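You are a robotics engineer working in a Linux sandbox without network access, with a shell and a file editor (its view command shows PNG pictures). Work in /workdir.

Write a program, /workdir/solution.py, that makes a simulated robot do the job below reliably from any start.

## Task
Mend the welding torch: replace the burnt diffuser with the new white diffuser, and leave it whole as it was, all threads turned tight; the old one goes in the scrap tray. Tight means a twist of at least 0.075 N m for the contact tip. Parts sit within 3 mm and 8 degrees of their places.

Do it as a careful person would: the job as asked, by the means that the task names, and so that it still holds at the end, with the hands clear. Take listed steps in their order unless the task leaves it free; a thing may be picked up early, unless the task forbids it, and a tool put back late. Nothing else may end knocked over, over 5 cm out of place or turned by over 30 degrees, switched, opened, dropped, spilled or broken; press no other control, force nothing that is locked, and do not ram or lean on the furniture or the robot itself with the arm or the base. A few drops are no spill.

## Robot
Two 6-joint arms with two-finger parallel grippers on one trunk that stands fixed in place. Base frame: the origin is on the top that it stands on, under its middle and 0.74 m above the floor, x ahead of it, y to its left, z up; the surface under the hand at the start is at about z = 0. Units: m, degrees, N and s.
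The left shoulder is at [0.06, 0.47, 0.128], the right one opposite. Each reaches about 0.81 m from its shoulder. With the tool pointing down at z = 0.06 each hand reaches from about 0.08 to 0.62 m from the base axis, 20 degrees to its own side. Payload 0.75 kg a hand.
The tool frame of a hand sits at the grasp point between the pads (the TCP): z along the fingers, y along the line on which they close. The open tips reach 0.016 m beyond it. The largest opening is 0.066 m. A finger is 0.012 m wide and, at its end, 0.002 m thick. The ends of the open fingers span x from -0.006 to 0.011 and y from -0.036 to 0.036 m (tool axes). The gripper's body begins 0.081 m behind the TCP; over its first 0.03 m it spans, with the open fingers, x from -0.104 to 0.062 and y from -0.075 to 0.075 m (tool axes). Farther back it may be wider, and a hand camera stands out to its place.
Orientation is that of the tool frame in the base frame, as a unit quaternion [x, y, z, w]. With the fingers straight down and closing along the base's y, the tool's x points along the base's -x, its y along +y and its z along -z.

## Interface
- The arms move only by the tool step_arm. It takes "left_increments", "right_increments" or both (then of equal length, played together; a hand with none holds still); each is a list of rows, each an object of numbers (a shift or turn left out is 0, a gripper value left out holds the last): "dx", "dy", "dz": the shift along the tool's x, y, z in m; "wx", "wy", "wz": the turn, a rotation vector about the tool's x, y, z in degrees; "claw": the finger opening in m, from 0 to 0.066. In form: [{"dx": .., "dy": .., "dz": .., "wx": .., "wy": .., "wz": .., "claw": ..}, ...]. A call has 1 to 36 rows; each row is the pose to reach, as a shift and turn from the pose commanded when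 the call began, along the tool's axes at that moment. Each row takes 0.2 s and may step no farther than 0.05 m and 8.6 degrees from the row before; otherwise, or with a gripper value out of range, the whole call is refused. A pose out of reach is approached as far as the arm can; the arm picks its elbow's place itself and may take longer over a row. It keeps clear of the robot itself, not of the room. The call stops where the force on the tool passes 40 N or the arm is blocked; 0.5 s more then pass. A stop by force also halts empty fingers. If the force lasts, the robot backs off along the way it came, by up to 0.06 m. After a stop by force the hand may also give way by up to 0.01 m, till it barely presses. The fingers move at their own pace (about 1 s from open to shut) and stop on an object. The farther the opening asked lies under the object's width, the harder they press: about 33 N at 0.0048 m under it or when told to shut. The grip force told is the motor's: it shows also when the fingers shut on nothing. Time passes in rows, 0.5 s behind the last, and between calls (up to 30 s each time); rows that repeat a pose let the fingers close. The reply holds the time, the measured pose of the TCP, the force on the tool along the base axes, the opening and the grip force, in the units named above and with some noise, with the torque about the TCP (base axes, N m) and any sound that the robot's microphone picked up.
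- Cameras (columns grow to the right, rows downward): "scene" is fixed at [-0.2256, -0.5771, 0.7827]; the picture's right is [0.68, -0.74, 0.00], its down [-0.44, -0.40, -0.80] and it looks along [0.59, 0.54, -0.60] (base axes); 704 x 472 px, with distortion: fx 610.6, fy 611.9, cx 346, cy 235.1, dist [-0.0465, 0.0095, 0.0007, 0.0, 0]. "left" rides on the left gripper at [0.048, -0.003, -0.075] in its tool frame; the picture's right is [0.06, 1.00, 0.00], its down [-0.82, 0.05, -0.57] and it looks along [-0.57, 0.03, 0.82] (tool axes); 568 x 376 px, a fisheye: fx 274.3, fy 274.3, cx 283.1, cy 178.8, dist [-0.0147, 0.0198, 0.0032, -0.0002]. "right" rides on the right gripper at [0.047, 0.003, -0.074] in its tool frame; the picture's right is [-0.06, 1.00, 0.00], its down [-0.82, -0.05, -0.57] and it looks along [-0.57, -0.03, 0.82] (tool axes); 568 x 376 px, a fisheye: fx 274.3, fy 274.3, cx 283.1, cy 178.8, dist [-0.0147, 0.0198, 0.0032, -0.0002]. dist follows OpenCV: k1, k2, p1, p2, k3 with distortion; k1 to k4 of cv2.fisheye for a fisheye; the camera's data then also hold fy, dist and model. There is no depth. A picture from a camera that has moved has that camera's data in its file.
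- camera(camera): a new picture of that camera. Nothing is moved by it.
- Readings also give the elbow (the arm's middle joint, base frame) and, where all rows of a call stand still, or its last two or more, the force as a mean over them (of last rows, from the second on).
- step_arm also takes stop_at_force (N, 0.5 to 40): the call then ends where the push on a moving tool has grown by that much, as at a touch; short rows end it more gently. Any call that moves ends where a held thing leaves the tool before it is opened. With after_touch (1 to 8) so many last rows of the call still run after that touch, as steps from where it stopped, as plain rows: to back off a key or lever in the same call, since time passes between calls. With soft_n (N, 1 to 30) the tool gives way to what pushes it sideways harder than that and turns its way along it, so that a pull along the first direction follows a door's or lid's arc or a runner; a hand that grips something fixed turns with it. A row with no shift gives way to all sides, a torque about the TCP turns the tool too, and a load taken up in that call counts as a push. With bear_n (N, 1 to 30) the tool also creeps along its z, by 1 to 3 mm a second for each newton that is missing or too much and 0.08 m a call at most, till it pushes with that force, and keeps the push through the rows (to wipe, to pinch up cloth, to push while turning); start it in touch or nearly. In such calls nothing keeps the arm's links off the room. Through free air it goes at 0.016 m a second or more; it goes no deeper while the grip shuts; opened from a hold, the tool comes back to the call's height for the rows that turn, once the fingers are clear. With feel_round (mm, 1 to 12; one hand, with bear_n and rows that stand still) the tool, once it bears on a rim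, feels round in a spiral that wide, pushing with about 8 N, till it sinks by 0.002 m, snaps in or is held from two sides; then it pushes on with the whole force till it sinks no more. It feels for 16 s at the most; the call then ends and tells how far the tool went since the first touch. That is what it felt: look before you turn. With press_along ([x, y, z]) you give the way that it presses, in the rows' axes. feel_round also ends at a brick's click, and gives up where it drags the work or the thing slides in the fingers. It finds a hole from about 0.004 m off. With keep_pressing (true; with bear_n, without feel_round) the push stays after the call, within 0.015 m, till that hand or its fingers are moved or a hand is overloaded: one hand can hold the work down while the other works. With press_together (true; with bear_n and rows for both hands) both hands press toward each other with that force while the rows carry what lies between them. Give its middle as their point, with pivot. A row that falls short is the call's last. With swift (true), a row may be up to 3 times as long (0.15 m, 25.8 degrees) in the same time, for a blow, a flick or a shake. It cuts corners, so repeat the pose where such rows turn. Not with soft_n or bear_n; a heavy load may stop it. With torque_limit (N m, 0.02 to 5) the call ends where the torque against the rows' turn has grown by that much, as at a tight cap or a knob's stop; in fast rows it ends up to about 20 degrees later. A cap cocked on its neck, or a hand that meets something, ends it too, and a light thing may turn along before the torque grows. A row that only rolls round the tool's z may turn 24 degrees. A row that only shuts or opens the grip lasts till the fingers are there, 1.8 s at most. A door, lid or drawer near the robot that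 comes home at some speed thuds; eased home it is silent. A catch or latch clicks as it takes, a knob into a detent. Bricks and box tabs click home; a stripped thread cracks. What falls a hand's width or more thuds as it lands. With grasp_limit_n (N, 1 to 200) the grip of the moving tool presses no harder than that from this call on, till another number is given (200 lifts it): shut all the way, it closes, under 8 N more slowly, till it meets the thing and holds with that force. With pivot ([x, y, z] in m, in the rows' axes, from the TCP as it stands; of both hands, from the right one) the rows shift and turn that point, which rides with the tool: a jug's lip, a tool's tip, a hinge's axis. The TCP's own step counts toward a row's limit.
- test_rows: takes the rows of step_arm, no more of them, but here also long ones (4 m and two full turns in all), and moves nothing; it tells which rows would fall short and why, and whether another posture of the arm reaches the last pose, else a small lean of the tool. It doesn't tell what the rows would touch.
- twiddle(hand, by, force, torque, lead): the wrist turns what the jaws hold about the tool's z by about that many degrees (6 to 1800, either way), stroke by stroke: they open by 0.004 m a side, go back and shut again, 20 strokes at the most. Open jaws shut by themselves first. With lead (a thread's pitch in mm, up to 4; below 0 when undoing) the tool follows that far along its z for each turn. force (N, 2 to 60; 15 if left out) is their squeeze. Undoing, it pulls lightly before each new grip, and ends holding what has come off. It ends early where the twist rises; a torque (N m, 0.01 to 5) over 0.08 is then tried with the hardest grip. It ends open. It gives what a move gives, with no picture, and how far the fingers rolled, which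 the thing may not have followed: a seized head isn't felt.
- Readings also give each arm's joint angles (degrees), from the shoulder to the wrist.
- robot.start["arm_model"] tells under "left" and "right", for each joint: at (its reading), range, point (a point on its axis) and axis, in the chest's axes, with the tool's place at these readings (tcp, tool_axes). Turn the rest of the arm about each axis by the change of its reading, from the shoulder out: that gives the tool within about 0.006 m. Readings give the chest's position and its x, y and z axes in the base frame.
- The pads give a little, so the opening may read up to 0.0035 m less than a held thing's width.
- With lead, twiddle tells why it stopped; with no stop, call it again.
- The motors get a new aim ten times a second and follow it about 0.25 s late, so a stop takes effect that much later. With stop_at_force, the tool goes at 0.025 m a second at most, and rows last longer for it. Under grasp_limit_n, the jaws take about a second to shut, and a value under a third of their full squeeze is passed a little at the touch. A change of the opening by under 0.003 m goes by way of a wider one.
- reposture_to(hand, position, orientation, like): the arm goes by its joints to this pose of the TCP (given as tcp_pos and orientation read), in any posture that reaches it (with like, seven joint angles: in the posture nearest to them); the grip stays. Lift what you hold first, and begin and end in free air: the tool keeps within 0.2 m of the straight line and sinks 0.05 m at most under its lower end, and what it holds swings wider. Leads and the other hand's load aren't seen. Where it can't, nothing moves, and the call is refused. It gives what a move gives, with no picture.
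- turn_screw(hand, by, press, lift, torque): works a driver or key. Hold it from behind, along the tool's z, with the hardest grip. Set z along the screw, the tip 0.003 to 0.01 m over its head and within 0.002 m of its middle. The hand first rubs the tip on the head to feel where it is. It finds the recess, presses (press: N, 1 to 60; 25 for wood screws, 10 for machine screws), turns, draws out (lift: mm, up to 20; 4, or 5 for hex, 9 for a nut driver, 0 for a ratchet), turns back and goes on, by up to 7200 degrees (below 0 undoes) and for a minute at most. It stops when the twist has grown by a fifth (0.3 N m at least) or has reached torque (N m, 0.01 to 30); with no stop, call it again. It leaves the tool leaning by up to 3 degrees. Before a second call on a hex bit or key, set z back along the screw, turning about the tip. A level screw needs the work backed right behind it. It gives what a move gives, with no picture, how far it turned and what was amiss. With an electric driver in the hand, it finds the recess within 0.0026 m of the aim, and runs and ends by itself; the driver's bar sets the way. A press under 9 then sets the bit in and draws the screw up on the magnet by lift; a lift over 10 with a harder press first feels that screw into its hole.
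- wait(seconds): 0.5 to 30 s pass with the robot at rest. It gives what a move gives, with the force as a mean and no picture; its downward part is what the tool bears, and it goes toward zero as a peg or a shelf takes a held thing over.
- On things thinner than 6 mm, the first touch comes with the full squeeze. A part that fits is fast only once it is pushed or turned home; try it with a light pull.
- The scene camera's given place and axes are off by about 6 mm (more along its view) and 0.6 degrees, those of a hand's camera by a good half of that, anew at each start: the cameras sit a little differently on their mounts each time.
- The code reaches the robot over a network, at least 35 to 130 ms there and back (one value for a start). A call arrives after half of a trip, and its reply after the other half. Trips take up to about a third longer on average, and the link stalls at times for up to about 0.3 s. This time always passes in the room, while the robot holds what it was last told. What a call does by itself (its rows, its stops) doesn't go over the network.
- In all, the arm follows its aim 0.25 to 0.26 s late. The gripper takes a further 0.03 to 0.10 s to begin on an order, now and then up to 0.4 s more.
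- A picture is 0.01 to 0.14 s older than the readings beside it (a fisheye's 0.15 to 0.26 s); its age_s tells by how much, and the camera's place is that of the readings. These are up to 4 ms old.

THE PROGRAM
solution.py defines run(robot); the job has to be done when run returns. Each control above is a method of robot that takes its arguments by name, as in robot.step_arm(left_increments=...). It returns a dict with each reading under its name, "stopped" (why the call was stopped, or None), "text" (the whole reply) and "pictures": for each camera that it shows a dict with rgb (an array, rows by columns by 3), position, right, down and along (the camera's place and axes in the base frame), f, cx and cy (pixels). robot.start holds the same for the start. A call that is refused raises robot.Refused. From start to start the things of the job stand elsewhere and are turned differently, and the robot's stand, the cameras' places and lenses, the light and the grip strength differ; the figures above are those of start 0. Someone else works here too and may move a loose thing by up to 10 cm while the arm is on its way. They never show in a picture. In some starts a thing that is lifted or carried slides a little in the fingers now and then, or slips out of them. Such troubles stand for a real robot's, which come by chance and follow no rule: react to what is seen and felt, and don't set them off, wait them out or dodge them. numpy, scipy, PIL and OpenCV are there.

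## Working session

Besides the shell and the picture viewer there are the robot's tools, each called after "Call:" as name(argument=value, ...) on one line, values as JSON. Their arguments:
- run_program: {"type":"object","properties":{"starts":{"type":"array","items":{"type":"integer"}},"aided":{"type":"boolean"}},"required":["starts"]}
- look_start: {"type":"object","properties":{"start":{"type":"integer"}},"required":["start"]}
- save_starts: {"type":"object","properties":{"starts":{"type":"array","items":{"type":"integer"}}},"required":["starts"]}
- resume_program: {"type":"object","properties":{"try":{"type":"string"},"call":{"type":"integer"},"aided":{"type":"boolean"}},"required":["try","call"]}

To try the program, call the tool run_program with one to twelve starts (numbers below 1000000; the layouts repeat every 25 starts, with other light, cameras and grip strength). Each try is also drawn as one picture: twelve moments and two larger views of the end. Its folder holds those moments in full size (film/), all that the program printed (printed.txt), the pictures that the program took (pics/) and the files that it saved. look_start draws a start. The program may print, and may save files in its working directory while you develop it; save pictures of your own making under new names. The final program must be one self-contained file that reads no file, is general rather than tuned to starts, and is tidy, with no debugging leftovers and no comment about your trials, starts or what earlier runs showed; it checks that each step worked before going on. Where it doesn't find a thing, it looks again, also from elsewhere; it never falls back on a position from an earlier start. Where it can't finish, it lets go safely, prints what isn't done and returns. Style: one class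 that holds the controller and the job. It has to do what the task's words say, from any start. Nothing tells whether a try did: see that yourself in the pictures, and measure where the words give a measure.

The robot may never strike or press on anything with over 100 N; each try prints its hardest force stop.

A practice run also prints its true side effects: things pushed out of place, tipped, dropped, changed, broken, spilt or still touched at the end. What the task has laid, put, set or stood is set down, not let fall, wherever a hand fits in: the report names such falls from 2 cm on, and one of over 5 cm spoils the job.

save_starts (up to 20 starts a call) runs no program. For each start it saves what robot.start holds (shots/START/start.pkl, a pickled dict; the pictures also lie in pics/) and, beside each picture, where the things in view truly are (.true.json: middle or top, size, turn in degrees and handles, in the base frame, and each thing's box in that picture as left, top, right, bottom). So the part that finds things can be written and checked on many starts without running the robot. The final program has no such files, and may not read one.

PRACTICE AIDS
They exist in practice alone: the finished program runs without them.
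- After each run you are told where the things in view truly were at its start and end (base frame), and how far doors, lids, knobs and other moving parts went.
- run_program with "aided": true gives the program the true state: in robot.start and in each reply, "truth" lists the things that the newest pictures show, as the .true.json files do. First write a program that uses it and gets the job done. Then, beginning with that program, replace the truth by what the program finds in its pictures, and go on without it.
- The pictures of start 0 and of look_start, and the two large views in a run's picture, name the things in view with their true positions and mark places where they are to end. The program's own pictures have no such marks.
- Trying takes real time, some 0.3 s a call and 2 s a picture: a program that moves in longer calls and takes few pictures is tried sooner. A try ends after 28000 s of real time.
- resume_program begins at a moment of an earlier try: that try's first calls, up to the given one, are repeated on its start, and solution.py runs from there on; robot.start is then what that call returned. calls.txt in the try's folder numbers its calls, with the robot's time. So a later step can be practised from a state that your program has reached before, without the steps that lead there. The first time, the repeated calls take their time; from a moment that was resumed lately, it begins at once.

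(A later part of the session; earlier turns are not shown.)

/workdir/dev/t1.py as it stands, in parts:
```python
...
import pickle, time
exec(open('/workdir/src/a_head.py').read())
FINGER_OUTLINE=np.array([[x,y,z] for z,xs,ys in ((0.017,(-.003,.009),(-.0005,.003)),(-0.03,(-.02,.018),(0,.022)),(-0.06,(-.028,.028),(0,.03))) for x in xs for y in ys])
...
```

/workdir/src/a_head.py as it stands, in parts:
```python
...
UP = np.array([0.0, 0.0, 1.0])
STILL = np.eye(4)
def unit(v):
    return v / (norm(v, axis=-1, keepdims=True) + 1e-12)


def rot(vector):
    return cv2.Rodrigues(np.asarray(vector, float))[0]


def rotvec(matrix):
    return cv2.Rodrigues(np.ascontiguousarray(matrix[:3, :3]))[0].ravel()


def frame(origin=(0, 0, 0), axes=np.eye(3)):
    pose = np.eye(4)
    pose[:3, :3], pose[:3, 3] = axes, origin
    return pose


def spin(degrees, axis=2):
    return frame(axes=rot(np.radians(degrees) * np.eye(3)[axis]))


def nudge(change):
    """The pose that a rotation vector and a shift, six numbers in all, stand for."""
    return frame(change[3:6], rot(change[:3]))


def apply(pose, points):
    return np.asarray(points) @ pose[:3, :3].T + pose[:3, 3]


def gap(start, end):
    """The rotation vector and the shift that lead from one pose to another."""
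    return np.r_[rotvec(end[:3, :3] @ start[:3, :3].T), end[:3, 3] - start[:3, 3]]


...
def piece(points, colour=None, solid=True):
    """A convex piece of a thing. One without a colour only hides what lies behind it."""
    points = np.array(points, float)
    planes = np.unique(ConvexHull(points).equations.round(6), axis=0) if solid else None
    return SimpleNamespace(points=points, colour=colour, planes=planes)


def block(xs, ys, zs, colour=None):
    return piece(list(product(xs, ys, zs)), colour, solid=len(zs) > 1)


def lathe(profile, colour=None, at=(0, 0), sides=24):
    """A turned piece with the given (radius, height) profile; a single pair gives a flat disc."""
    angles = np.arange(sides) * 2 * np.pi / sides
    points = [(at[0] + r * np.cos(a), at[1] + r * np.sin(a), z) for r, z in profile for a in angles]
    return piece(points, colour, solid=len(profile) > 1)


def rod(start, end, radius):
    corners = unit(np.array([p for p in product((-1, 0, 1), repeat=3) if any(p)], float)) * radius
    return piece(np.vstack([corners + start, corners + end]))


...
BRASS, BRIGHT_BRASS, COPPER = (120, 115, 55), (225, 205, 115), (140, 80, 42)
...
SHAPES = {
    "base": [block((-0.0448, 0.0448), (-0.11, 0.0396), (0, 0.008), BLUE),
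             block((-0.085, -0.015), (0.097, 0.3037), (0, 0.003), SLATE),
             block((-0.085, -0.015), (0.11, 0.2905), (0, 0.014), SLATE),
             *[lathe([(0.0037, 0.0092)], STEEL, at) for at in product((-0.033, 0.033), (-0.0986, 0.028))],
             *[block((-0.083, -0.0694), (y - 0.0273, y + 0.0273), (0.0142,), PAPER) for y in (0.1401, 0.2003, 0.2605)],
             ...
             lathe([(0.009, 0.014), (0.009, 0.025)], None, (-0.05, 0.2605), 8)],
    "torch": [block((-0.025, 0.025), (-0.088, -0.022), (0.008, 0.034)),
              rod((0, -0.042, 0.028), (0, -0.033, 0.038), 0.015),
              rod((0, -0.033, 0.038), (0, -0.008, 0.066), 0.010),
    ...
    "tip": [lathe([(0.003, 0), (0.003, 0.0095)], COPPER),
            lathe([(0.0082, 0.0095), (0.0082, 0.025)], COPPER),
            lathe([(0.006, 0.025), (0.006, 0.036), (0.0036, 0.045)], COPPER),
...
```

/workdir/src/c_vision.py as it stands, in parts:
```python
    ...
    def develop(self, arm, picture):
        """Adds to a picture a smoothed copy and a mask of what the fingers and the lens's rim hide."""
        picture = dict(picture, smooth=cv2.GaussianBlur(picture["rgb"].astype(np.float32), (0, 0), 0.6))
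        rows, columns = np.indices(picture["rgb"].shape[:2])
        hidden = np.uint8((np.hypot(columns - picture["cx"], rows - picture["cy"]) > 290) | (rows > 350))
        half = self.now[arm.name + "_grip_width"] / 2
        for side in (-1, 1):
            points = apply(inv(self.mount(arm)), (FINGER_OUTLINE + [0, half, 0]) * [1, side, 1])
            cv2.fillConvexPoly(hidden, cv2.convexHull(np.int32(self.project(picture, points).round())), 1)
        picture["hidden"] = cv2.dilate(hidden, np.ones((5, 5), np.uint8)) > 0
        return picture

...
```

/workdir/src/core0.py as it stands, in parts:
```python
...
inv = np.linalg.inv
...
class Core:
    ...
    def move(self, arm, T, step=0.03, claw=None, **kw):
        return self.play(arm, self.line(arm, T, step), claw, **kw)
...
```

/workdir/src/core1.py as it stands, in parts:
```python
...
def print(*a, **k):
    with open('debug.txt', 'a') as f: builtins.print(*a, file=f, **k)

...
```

View /workdir/v/a.png

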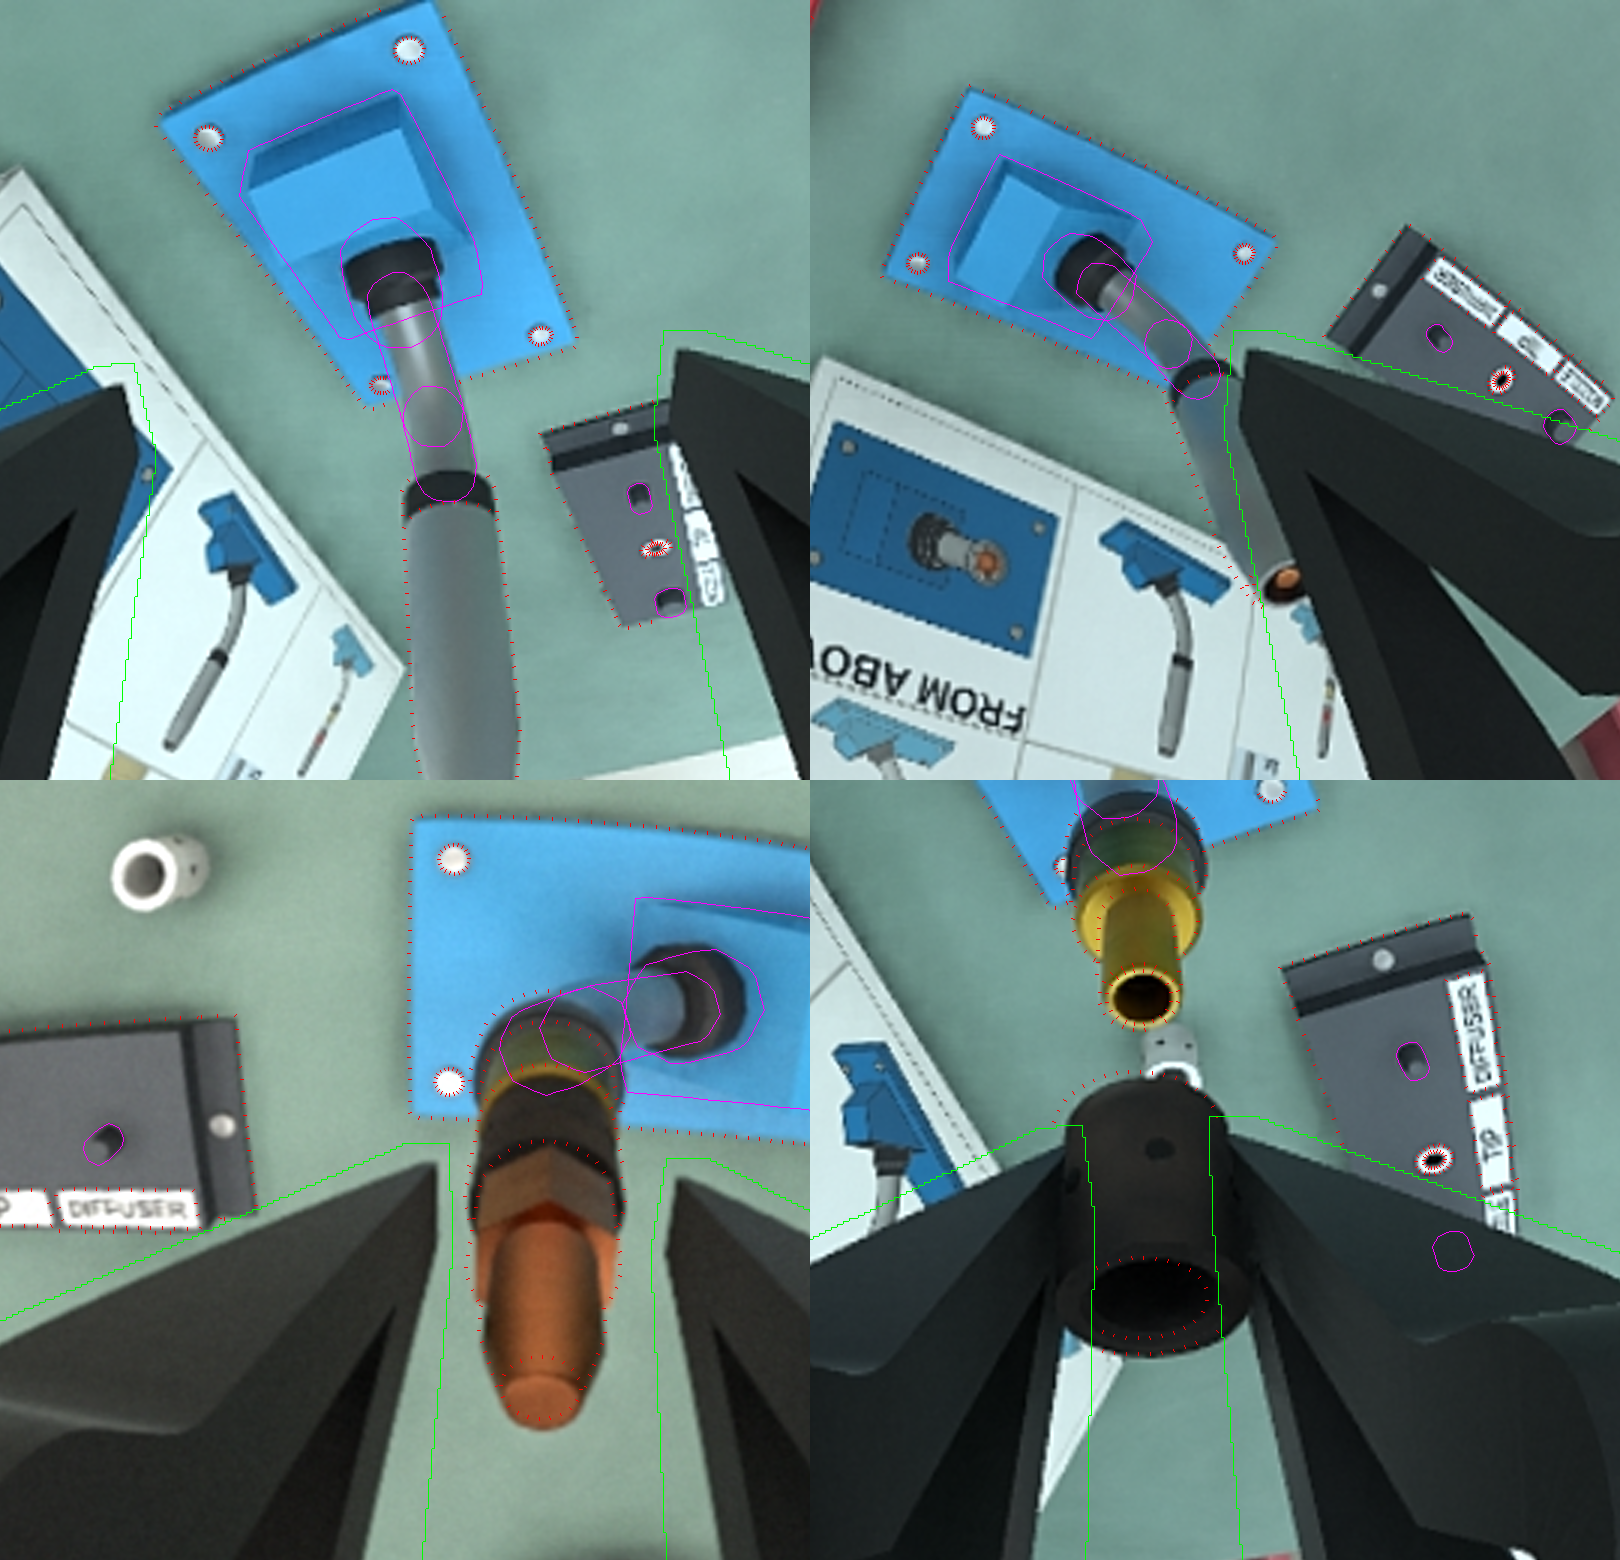

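```bash
cd /workdir; python3 - <<'E'
s=open('src/a_head.py').read()
s=s.replace('''[block((-0.025, 0.025), (-0.088, -0.022), (0.008, 0.034)),
              rod((0, -0.042, 0.028), (0, -0.033, 0.038), 0.015),''','''[piece([(x, y, z) for x in (-0.024, 0.024)
                     for y, z in ((-0.088, 0.008), (-0.088, 0.034), (-0.056, 0.034), (-0.024, 0.008))]),
              rod((0, -0.040, 0.030), (0, -0.036, 0.034), 0.0145),''')
s=s.replace("lathe([(0.0082, 0.0095), (0.0082, 0.025)], COPPER)","lathe([(0.00866, 0.0095), (0.00866, 0.025)], COPPER, sides=6)")
s+='''
NOZZLE, TIP, OLD, NEW = "nozzle", "tip", "old diffuser", "new diffuser"
# Each part's size; where on its axis it is gripped, by which point of the pads; and on the torch the
# height of its seat and the height at which its lower end first meets anything.
PARTS = {
    NOZZLE: SimpleNamespace(width=0.027, length=0.084, hold=0.048, pad=(0.001, 0, 0.004), seat=0.103, entry=0.185),
    TIP: SimpleNamespace(width=0.015, length=0.045, hold=0.024, pad=(0.0, 0, 0.008), seat=0.140, entry=0.1495),
    OLD: SimpleNamespace(width=0.020, length=0.024, hold=0.0145, pad=(0.002, 0, 0.008), seat=0.125, entry=0.1495),
    NEW: SimpleNamespace(width=0.020, length=0.024, hold=0.0145, pad=(0.002, 0, 0.008), seat=0.125, entry=0.1495),
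}
SPARE = 0.016  # by how much the jaws open wider than a part
LEANS = (0, 15, -15, 25, -25, 33, -33, -40, 42, 50)  # angles between the fingers and a held part's axis

# The hand, in the tool's frame. A finger's y counts outward from its pad.
FINGER = np.array([[(x, y, z) for x in xs for y in ys] for z, xs, ys in (
    (0.016, (-0.002, 0.008), (0, 0.003)), (-0.026, (-0.018, 0.017), (0.002, 0.021)),
    (-0.065, (-0.029, 0.026), (0.004, 0.032)))])
HAND_BOXES = (((-0.024, 0.024), (-0.075, 0.075), (-0.105, -0.075)), ((-0.062, 0.062), (-0.03, 0.03), (-0.135, -0.081)),
              ((-0.104, -0.06), (-0.027, 0.027), (-0.11, -0.081)), ((-0.115, -0.06), (-0.027, 0.027), (-0.14, -0.09)))
FINGER_POINTS = np.vstack([a + (b - a) * t for a, b in zip(FINGER, FINGER[1:]) for t in np.linspace(0, 1, 7)])
FINGER_POINTS = np.vstack([FINGER_POINTS, (FINGER_POINTS[1::4] + FINGER_POINTS[3::4]) / 2])
HAND_POINTS = np.array([p for box in HAND_BOXES for p in product(
    *[np.linspace(a, b, 2 + int((b - a) / 0.016)) for a, b in box])
    if any(np.isclose(c, ends).any() for c, ends in zip(p, box))])

JOINTS = [0, 1, 3, 4, 5, 6]  # the moving ones among the seven that are read
# How far a joint's command must lie below (first row) or above it before friction lets it move.
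STICTION = np.radians([[-0.14, -1.75, -0.75, -0.05, -0.18, -0.1], [0.14, -0.25, -0.1, 0.05, 0.18, 0.1]])


class TorchRepair:
    """The controller of both arms and the job. A step that fails raises RuntimeError."""

    def __init__(self, robot):
        self.robot = robot
        self.now = robot.start
        self.random = np.random.default_rng(0)
        self.arms = [self.describe_arm(name) for name in ("left", "right")]
        self.places = {}  # the known things that no hand holds
        self.seated = set()  # the parts that are home on the torch

    def note(self, *words):
        pass

'''
open('src/a_head.py','w').write(s)
E
cat > src/b_arm.py <<'E'
    # ---- Arms ----

    def describe_arm(self, name):
        start = self.robot.start
        model, chest = start["arm_model"][name], np.array(start["chest position"])
        arm = SimpleNamespace(
            name=name, at=np.radians(model["at"])[JOINTS], limits=np.radians(model["range"])[JOINTS],
            points=np.array(model["point"])[JOINTS] + chest, axes=unit(np.array(model["axis"], float)[JOINTS]),
            tool=frame(np.array(model["tcp"]) + chest, rot(rotvec(np.array(model["tool_axes"]).T))),
            base=STILL, part=None, grasp=None)
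        # The estimated errors: six joint offsets, the camera's turn and shift on its mount, the base's shift.
        arm.error = np.zeros(15)
        arm.covariance = np.diag(np.r_[np.radians([3, 1.5, 1.5, 2.5, 2, 2]), [0.006] * 3, 0.002, 0.002, 0.004,
                                       0.03, 0.03, 0.003] ** 2)
        picture = start["pictures"][name]
        axes = np.array([picture["right"], picture["down"], picture["along"]]).T
        arm.aim = self.reading(arm)
        arm.mount = inv(arm.aim) @ frame(picture["position"], rot(rotvec(axes)))
        arm.seen_at = self.joints(arm)
        return arm

    def reading(self, arm):
        *vector, scalar = self.now[arm.name + "_orientation"]
        turn = unit(np.array(vector, float)) * 2 * np.arctan2(norm(vector), scalar)
        return frame(self.now[arm.name + "_tcp_pos"], rot(turn))

    def opening(self, arm):
        return self.now[arm.name + "_grip_width"]

    @staticmethod
    def forward(arm, q):
        """The tool's pose, its Jacobian and the joints' places in the robot's frame."""
        pose, points, axes = np.eye(4), np.empty((6, 3)), np.empty((6, 3))
        for i, (point, axis, angle) in enumerate(zip(arm.points, arm.axes, q - arm.at)):
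            points[i], axes[i], turn = apply(pose, point), pose[:3, :3] @ axis, rot(axis * angle)
            pose = pose @ frame(point - turn @ point, turn)
        pose = pose @ arm.tool
        return pose, np.vstack([axes.T, np.cross(axes, pose[:3, 3] - points).T]), points

    def joints(self, arm):
        """The joint angles, sharpened by the finer reading of the tool's position."""
        q = np.radians(self.now[arm.name + "_joint angles"])[JOINTS]
        pose, jacobian, _ = self.forward(arm, q)
        weights = np.repeat([1.0, 20.0], 3)
        slope = jacobian * weights[:, None]
        return q + np.linalg.solve(slope.T @ slope + 4 * np.eye(6), slope.T @ (weights * gap(pose, self.reading(arm))))

    def command(self, arm):
        """The joint angles that the arm was last told to take."""
        q = self.joints(arm)
        for _ in range(4):
            pose, jacobian, _ = self.forward(arm, q)
            q = q + np.linalg.solve(jacobian.T @ jacobian + 1e-6 * np.eye(6), jacobian.T @ gap(pose, arm.aim))
        return q

    def pose(self, arm, q=None, error=None):
        """Where the tool truly is in the torch's frame."""
        q, error = self.joints(arm) if q is None else q, arm.error if error is None else error
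        return frame(error[12:]) @ arm.base @ self.forward(arm, q + error[:6])[0]

    @staticmethod
    def mount(arm, error=None):
        return arm.mount @ nudge((arm.error if error is None else error)[6:12])

    def camera(self, arm, q=None, error=None):
        return self.pose(arm, q, error) @ self.mount(arm, error)

    @staticmethod
    def shoulder(arm):
        return apply(arm.base, arm.points[1]) + arm.error[12:]

    def solve(self, arm, pose, q=None):
        """Joint angles that put the tool at a pose, the nearest to q if given; None if it's out of reach."""
        goal = inv(frame(arm.error[12:]) @ arm.base) @ pose
        wrist = apply(goal, (0, 0, -0.2)) - arm.points[1]
        if norm(wrist) > 0.605:
            return None
        if q is None:
            azimuth = np.arctan2(wrist[1], wrist[0])
            roll = np.arctan2(-goal[0, 1], goal[1, 1]) - azimuth
            q = np.array([-azimuth, 0.3, 1.1, 0, 1.2, (roll + np.pi) % (2 * np.pi) - np.pi])
        weights = np.repeat([0.2, 1.0], 3)
        for _ in range(25):
            at, jacobian, _ = self.forward(arm, q + arm.error[:6])
            miss, slope = weights * gap(at, goal), jacobian * weights[:, None]
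            if norm(miss) < 2e-5:
                inside = (q > arm.limits[:, 0] + 0.1) & (q < arm.limits[:, 1] - 0.1)
                return q if inside.all() and q[2] > 0.33 and q[4] > 0.3 else None
            change = np.linalg.solve(slope.T @ slope + 1e-5 * np.eye(6), slope.T @ miss)
            q = q + change * min(1, 0.5 / np.abs(change).max())
        return None

    # ---- Moving ----

    def play(self, arm, commands, claw=None, **options):
        """Takes the arm's command through the given joint angles. Tells whether it wasn't stopped."""
        poses, last = [], self.command(arm)
        for q in commands:
            rolls = np.abs(q - last)[:5].max() < 1e-9
            for count in range(1, 200):
                steps = [self.forward(arm, q)[0] for q in np.linspace(last, q, count + 1)]
                gaps = np.array([gap(a, b) for a, b in zip(steps, steps[1:])])
                if norm(gaps[:, :3], axis=1).max() < np.radians(23 if rolls else 8) and norm(gaps[:, 3:], axis=1).max() < 0.04:
                    break
            poses, last = poses + steps[1:], q
        for first in range(0, len(poses), 36):
            rows = []
            for pose in poses[first:first + 36]:
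                change = inv(arm.aim) @ pose
                values = np.r_[change[:3, 3], np.degrees(rotvec(change))].tolist()
                rows.append(dict(zip(("dx", "dy", "dz", "wx", "wy", "wz"), values), **({"claw": claw} if claw else {})))
            self.now = self.robot.step_arm(**{arm.name + "_increments": rows}, **options)
            arm.aim = pose
            if self.now["stopped"] or "short" in self.now["text"]:
                self.resume(arm)
                return False
        return True

    def resume(self, arm):
        """After a stop, makes the place where the arm stands its command."""
        pose = self.reading(arm)
        turn = rotvec(pose)
        self.now = self.robot.reposture_to(
            hand=arm.name, position=pose[:3, 3].tolist(), like=self.now[arm.name + "_joint angles"],
            orientation=np.r_[unit(turn) * np.sin(norm(turn) / 2), np.cos(norm(turn) / 2)].tolist())
        arm.aim = pose

    def jaws(self, arm, claw, **options):
        self.now = self.robot.step_arm(**{arm.name + "_increments": [{"claw": claw}]}, **options)

    def relax(self, arm):
        """Takes away any push or pull without moving the arm."""
        q = self.joints(arm)
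        self.play(arm, [q + STICTION.mean(0)])

    def steer(self, arm, goal, point=(0, 0, 0)):
        """One short move that takes a point of the tool toward its place at the goal pose.

        A joint that has to turn back ends up less exactly, so it is left alone unless it is needed."""
        q = self.joints(arm)
        tension, pose = self.command(arm) - q, self.pose(arm, q)
        weights = np.array([0.05, 0.05, 0.02, 1, 1, 0.5])
        miss = weights * gap(pose @ frame(point), goal @ frame(point))
        slope = np.array([weights * gap(pose @ frame(point), self.pose(arm, q + 1e-4 * e) @ frame(point)) / 1e-4
                          for e in np.eye(6)]).T
        best = None
        for moving in product((0, 1), repeat=6):
            change = np.linalg.lstsq(slope * moving, miss, rcond=None)[0] * moving
            needed = np.where(change > 0, np.maximum(tension, STICTION[1]), np.minimum(tension, STICTION[0]))
            doubt = (0.0004 + 0.25 * np.abs(needed - tension) ** 0.5 * 0.07) * moving
            cost = norm(slope @ change - miss) ** 2 + norm(slope * doubt) ** 2
            if best is None or cost < best[0]:
                best = cost, q + change + np.where(moving, needed, np.clip(tension, *STICTION))
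        if not self.play(arm, [best[1]]):
            raise RuntimeError("the %s arm was stopped" % arm.name)
        self.check_hold(arm)

    def settle(self, arm, goal, point=(0, 0, 0), within=0.0005):
        for _ in range(7):
            miss = gap(self.pose(arm) @ frame(point), goal @ frame(point))
            self.note("   settle", np.degrees(miss[:3]).round(2), (miss[3:] * 1e3).round(2))
            if norm(miss[3:5]) < within and abs(miss[5]) < 0.002 and norm(miss[:2]) < 0.02:
                return
            self.steer(arm, goal, point)

    def feed(self, arm, goal, way, step, point=(0, 0, 0), guided=False, lag=0.008):
        """Moves the tool along a direction, step by step, till it is level with the goal pose or has
        fallen behind its command by lag. Gives the distance left. A guided tool isn't steered sideways."""
        behind = 0.0
        for _ in range(80):
            pose = self.pose(arm)
            left = (apply(goal, point) - apply(pose, point)) @ way
            if left < 0.001 or behind > lag:
                break
            stride = min(step, left)
            self.steer(arm, frame(way * stride) @ pose if guided else frame(way * (stride - left)) @ goal, point)
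            went = (apply(self.pose(arm), point) - apply(pose, point)) @ way
            behind = max(0.0, behind + stride - 1.5 * went)
            self.note("   feed", (np.array([stride, went, left - went, behind]) * 1e3).round(1),
                      (gap(self.pose(arm) @ frame(point), goal @ frame(point))[3:5] * 1e3).round(1),
                      self.now[arm.name + "_wrist_force"])
        return left

    def travel(self, arm, goal, claw=None):
        """Goes to the given joint angles, drawing the arm up on the way as far as the things need."""
        start, width = self.joints(arm), max(self.opening(arm), claw or 0)
        enough = 0.85 * min([1.0] + [self.clearance(arm, q, width, 0.012) for q in (start, goal)])
        lifts = [np.radians([0, -a, -b, 0, a + b, 0]) for a, b in ((0, 0), (8, 0), (16, 0), (24, -10), (36, -20))]
        for i, j in sorted(product(range(len(lifts)), repeat=2), key=sum):
            path = [start] + [np.clip(q, arm.limits[:, 0] + 0.1, arm.limits[:, 1] - 0.1)
                              for q in (start + lifts[i], goal + lifts[j])] + [goal]
            if all(self.clearance(arm, q, width, 0.012) >= enough for a, b in zip(path, path[1:]) for q in np.linspace(
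                    a, b, 2 + int(np.abs((b - a) * [1, 1, 1, 0.5, 0.5, 0.3]).max() / 0.025))):
                break
        else:
            raise RuntimeError("no clear way for the %s arm" % arm.name)
        commands, tension = [], np.clip(self.command(arm) - start, *STICTION)
        for a, b in zip(path, path[1:]):
            if np.abs(b - a).max() > 0.002:
                tension = np.where(np.abs(b - a) < 0.002, tension, np.where(b > a, STICTION[1], STICTION[0]))
                commands += [a + tension, b + tension]
        self.note("travel", arm.name, i, j, round(enough, 2), np.degrees(goal).round())
        if not self.play(arm, commands, claw):
            raise RuntimeError("the %s arm was stopped on its way" % arm.name)
        self.check_hold(arm)

    def rest(self, arm):
        """Takes a hand out of the other's way, to its own side of the table."""
        side = np.sign(arm.points[1][1])
        place = apply(arm.base, (0.24, side * 0.5, 0.26)) + arm.error[12:]
        heading = np.degrees(np.arctan2(arm.base[1, 0], arm.base[0, 0]))
        self.travel(arm, self.solve(arm, tool(place, heading)))

E
cat > src/d_plan.py <<'E'
    # ---- Planning ----

    def distances(self, points, ignore=()):
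        """How far each point is, at least, from the nearest known thing."""
        nearest = np.full(len(points), np.inf)
        for name, place in self.places.items():
            if name not in ignore:
                local = apply(inv(place), points)
                for part in SHAPES[name]:
                    if part.planes is not None:
                        nearest = np.minimum(nearest, (local @ part.planes[:, :3].T + part.planes[:, 3]).max(1))
        return nearest

    def body(self, arm, q, opening):
        """Points of the hand and the forearm, each with its radius and the room that it should have."""
        pose, _, joints = self.forward(arm, q + arm.error[:6])
        fingers = FINGER_POINTS + [0, opening / 2, 0]
        hand = np.vstack([fingers, fingers * [1, -1, 1], HAND_POINTS])
        links = np.vstack([np.linspace(joints[2], joints[4], 12), np.linspace(joints[4], apply(pose, (0, 0, -0.14)), 4)])
        points = apply(frame(arm.error[12:]) @ arm.base, np.vstack([apply(pose, hand), links]))
        room = np.r_[np.interp(-hand[:, 2], [-0.016, 0.03, 0.08], [0.0025, 0.006, 0.013]), [0.02] * len(links)]
        return points, np.r_[np.zeros(len(hand)), [0.04] * len(links)], room

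    def clearance(self, arm, q, opening, extra=0.0, ignore=()):
        """The smallest ratio of room had to room wanted. With extra room, a held part counts too."""
        points, radii, room = self.body(arm, q, opening)
        if extra and arm.part:
            held = apply(self.pose(arm, q) @ arm.grasp, SHAPES[arm.part][0].points[::3])
            points, radii, room = np.vstack([points, held]), np.r_[radii, 0 * held[:, 0]], np.r_[room, 0 * held[:, 0]]
        free = np.minimum(self.distances(points, ignore), points[:, 2])
        other = self.arms[self.arms.index(arm) - 1]
        there, thick, _ = self.body(other, self.joints(other), self.opening(other))
        apart = norm(points[::4, None] - there[::3], axis=2) - radii[::4, None] - thick[::3]
        return min(((free - radii) / (room + extra)).min(), apart.min() / 0.04)

    @staticmethod
    def grasp_for(name, lean):
        """A part's pose in the tool's frame when it is gripped with the fingers leaning to its axis."""
        return frame(PARTS[name].pad) @ inv(tool((0, 0, PARTS[name].hold), 0, lean))

    def on_torch(self, place):
        return norm(place[:2, 3]) < 0.008 and place[2, 3] > 0.09

    def access(self, arm, name, place, grasp):
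        """The best way for an arm to take a part from a place or to put it there, or None.

        Gives its cost, the place turned to suit, and the direction and length of the way out."""
        part, standing = PARTS[name], place[2, 2] > 0.9
        ignore = [name] + [n for n in PARTS if self.on_torch(place) and n in self.seated]
        turns = [spin(angle) for angle in (range(0, 360, 15) if standing else (0, 180))]
        if name in (OLD, NEW) and not standing:
            turns += [frame((0, 0, part.length)) @ spin(180, 1) @ turn for turn in turns]
        options = []
        for turned in (place @ turn for turn in turns):
            pose = turned @ inv(grasp)
            q = self.solve(arm, pose) if pose[2, 2] < -0.5 else None
            if q is not None:
                options.append((0.3 * abs(q[3]) + 0.05 * q[5] ** 2 + max(0, 0.6 - q[2]) + max(0, 0.6 - q[4]), turned, q))
        best = None
        for cost, turned, q in sorted(options, key=lambda option: option[0]):
            if best and cost > best.cost:
                break
            pose = turned @ inv(grasp)
            top = part.length - part.hold + 0.024 if standing else 0.035
            out = max(top, part.entry - place[2, 3] + 0.014) if self.on_torch(place) else top
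            ways = [UP] if self.on_torch(place) or arm.part else [UP, unit(UP - 2 * pose[:3, 2]), -pose[:3, 2]]
            for way in ways:
                path = [self.solve(arm, frame(way * t * out / way[2]) @ pose, q) for t in (0, 0.33, 0.67, 1)]
                if all(p is not None for p in path):
                    room = min(self.clearance(arm, p, part.width + SPARE, 0, ignore) for p in path)
                    total = cost + 3 * max(0, 1.2 - room) + 0.1 * (way is not UP)
                    if room > 0.4 and (best is None or total < best.cost):
                        best = SimpleNamespace(cost=total, place=turned, way=way, out=out / way[2], hover=path[-1], room=room)
                    if room > 1.2:
                        break
        return best

    def plan(self, arms, name, source, goal):
        """The arm and the grasp that best take a part from one place to another, or None."""
        best = None
        for lean, arm in product(LEANS + (90,) * (goal[2, 2] < 0.9), arms):
            cost, grasp = abs(lean) / 60, self.grasp_for(name, lean)
            for place in (goal, source):
                access = (best is None or cost < best.cost) and self.access(arm, name, place, grasp)
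                cost += access.cost if access else np.inf
            if cost < (best.cost if best else np.inf):
                best = SimpleNamespace(cost=cost, arm=arm, grasp=grasp, lean=lean)
        return best

    def free_spots(self, name, near):
        """Places on the table with room all round for a part to stand, the nearest to a point first."""
        spots = apply(self.arms[0].base, [(x, y, 0.01) for x in np.arange(0.13, 0.46, 0.03) for y in np.arange(-0.36, 0.37, 0.03)])
        room = np.minimum(self.distances(spots, [name]), norm(spots[:, :2], axis=1) - 0.05)
        room = np.min([room] + [norm((spots - self.shoulder(arm))[:, :2], axis=1) - 0.16 for arm in self.arms], axis=0)
        order = np.argsort(norm((spots - near)[:, :2], axis=1) - 2 * np.minimum(room, 0.08))
        return [frame(spots[i] * [1, 1, 0]) for i in order if room[i] > 0.045]

E
sed -i 's/(FINGER_OUTLINE + \[0, half, 0\])/(FINGER.reshape(-1, 3) + [0, half, 0])/' src/c_vision.py
python3 - <<'E'
import sys; sys.path.insert(0,'/workdir/dev')
from cam import start
src=''.join(open('/workdir/src/'+f).read() for f in ('a_head.py','b_arm.py','c_vision.py','d_plan.py'))
exec(src)
import time
r=SimpleNamespace(start=start(20)); c=TorchRepair(r); L=c.arms[0]
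print(len(HAND_POINTS),len(FINGER_POINTS), sum(len(p.planes) for s in SHAPES.values() for p in s if p.planes is not None))
for d in (.45,.5,.532,.55):
  for z in (.17,.2,.25):
    T=tool((.06+d*.5,.47-d*.866,z),-60); q=c.solve(L,T); print(d,z,norm(apply(T,(0,0,-.2))-L.points[1]).round(3),None if q is None else np.degrees(q).round())
q=c.joints(L)
for a in (2,11,15,19,25): q[2]=np.radians(a); print(a, norm(c.forward(L,q)[2][4]-L.points[1]))
E
```

```text
452 70 515
0.45 0.17 0.511 [60. 18. 76. -0. 85. -0.]
0.45 0.2 0.526 [60. 18. 71. -0. 91. -0.]
0.45 0.25 0.553 [ 60.  19.  59.  -0. 101.  -0.]
0.5 0.17 0.556 [60. 30. 58. -0. 92. -0.]
0.5 0.2 0.569 [60. 30. 51. -0. 98. -0.]
0.5 0.25 0.595 [ 60.  35.  33.  -0. 112.  -0.]
0.532 0.17 0.585 [60. 39. 42. -0. 99. -0.]
0.532 0.2 0.598 [ 60.  42.  30.  -0. 107.  -0.]
0.532 0.25 0.622 None
0.55 0.17 0.601 [ 60.  48.  26.  -0. 106.  -0.]
0.55 0.2 0.614 None
0.55 0.25 0.637 None
2 0.6039478628928338
11 0.6059061870282538
15 0.6055774630695615
19 0.6045110067289965
25 0.6015311625409107
```

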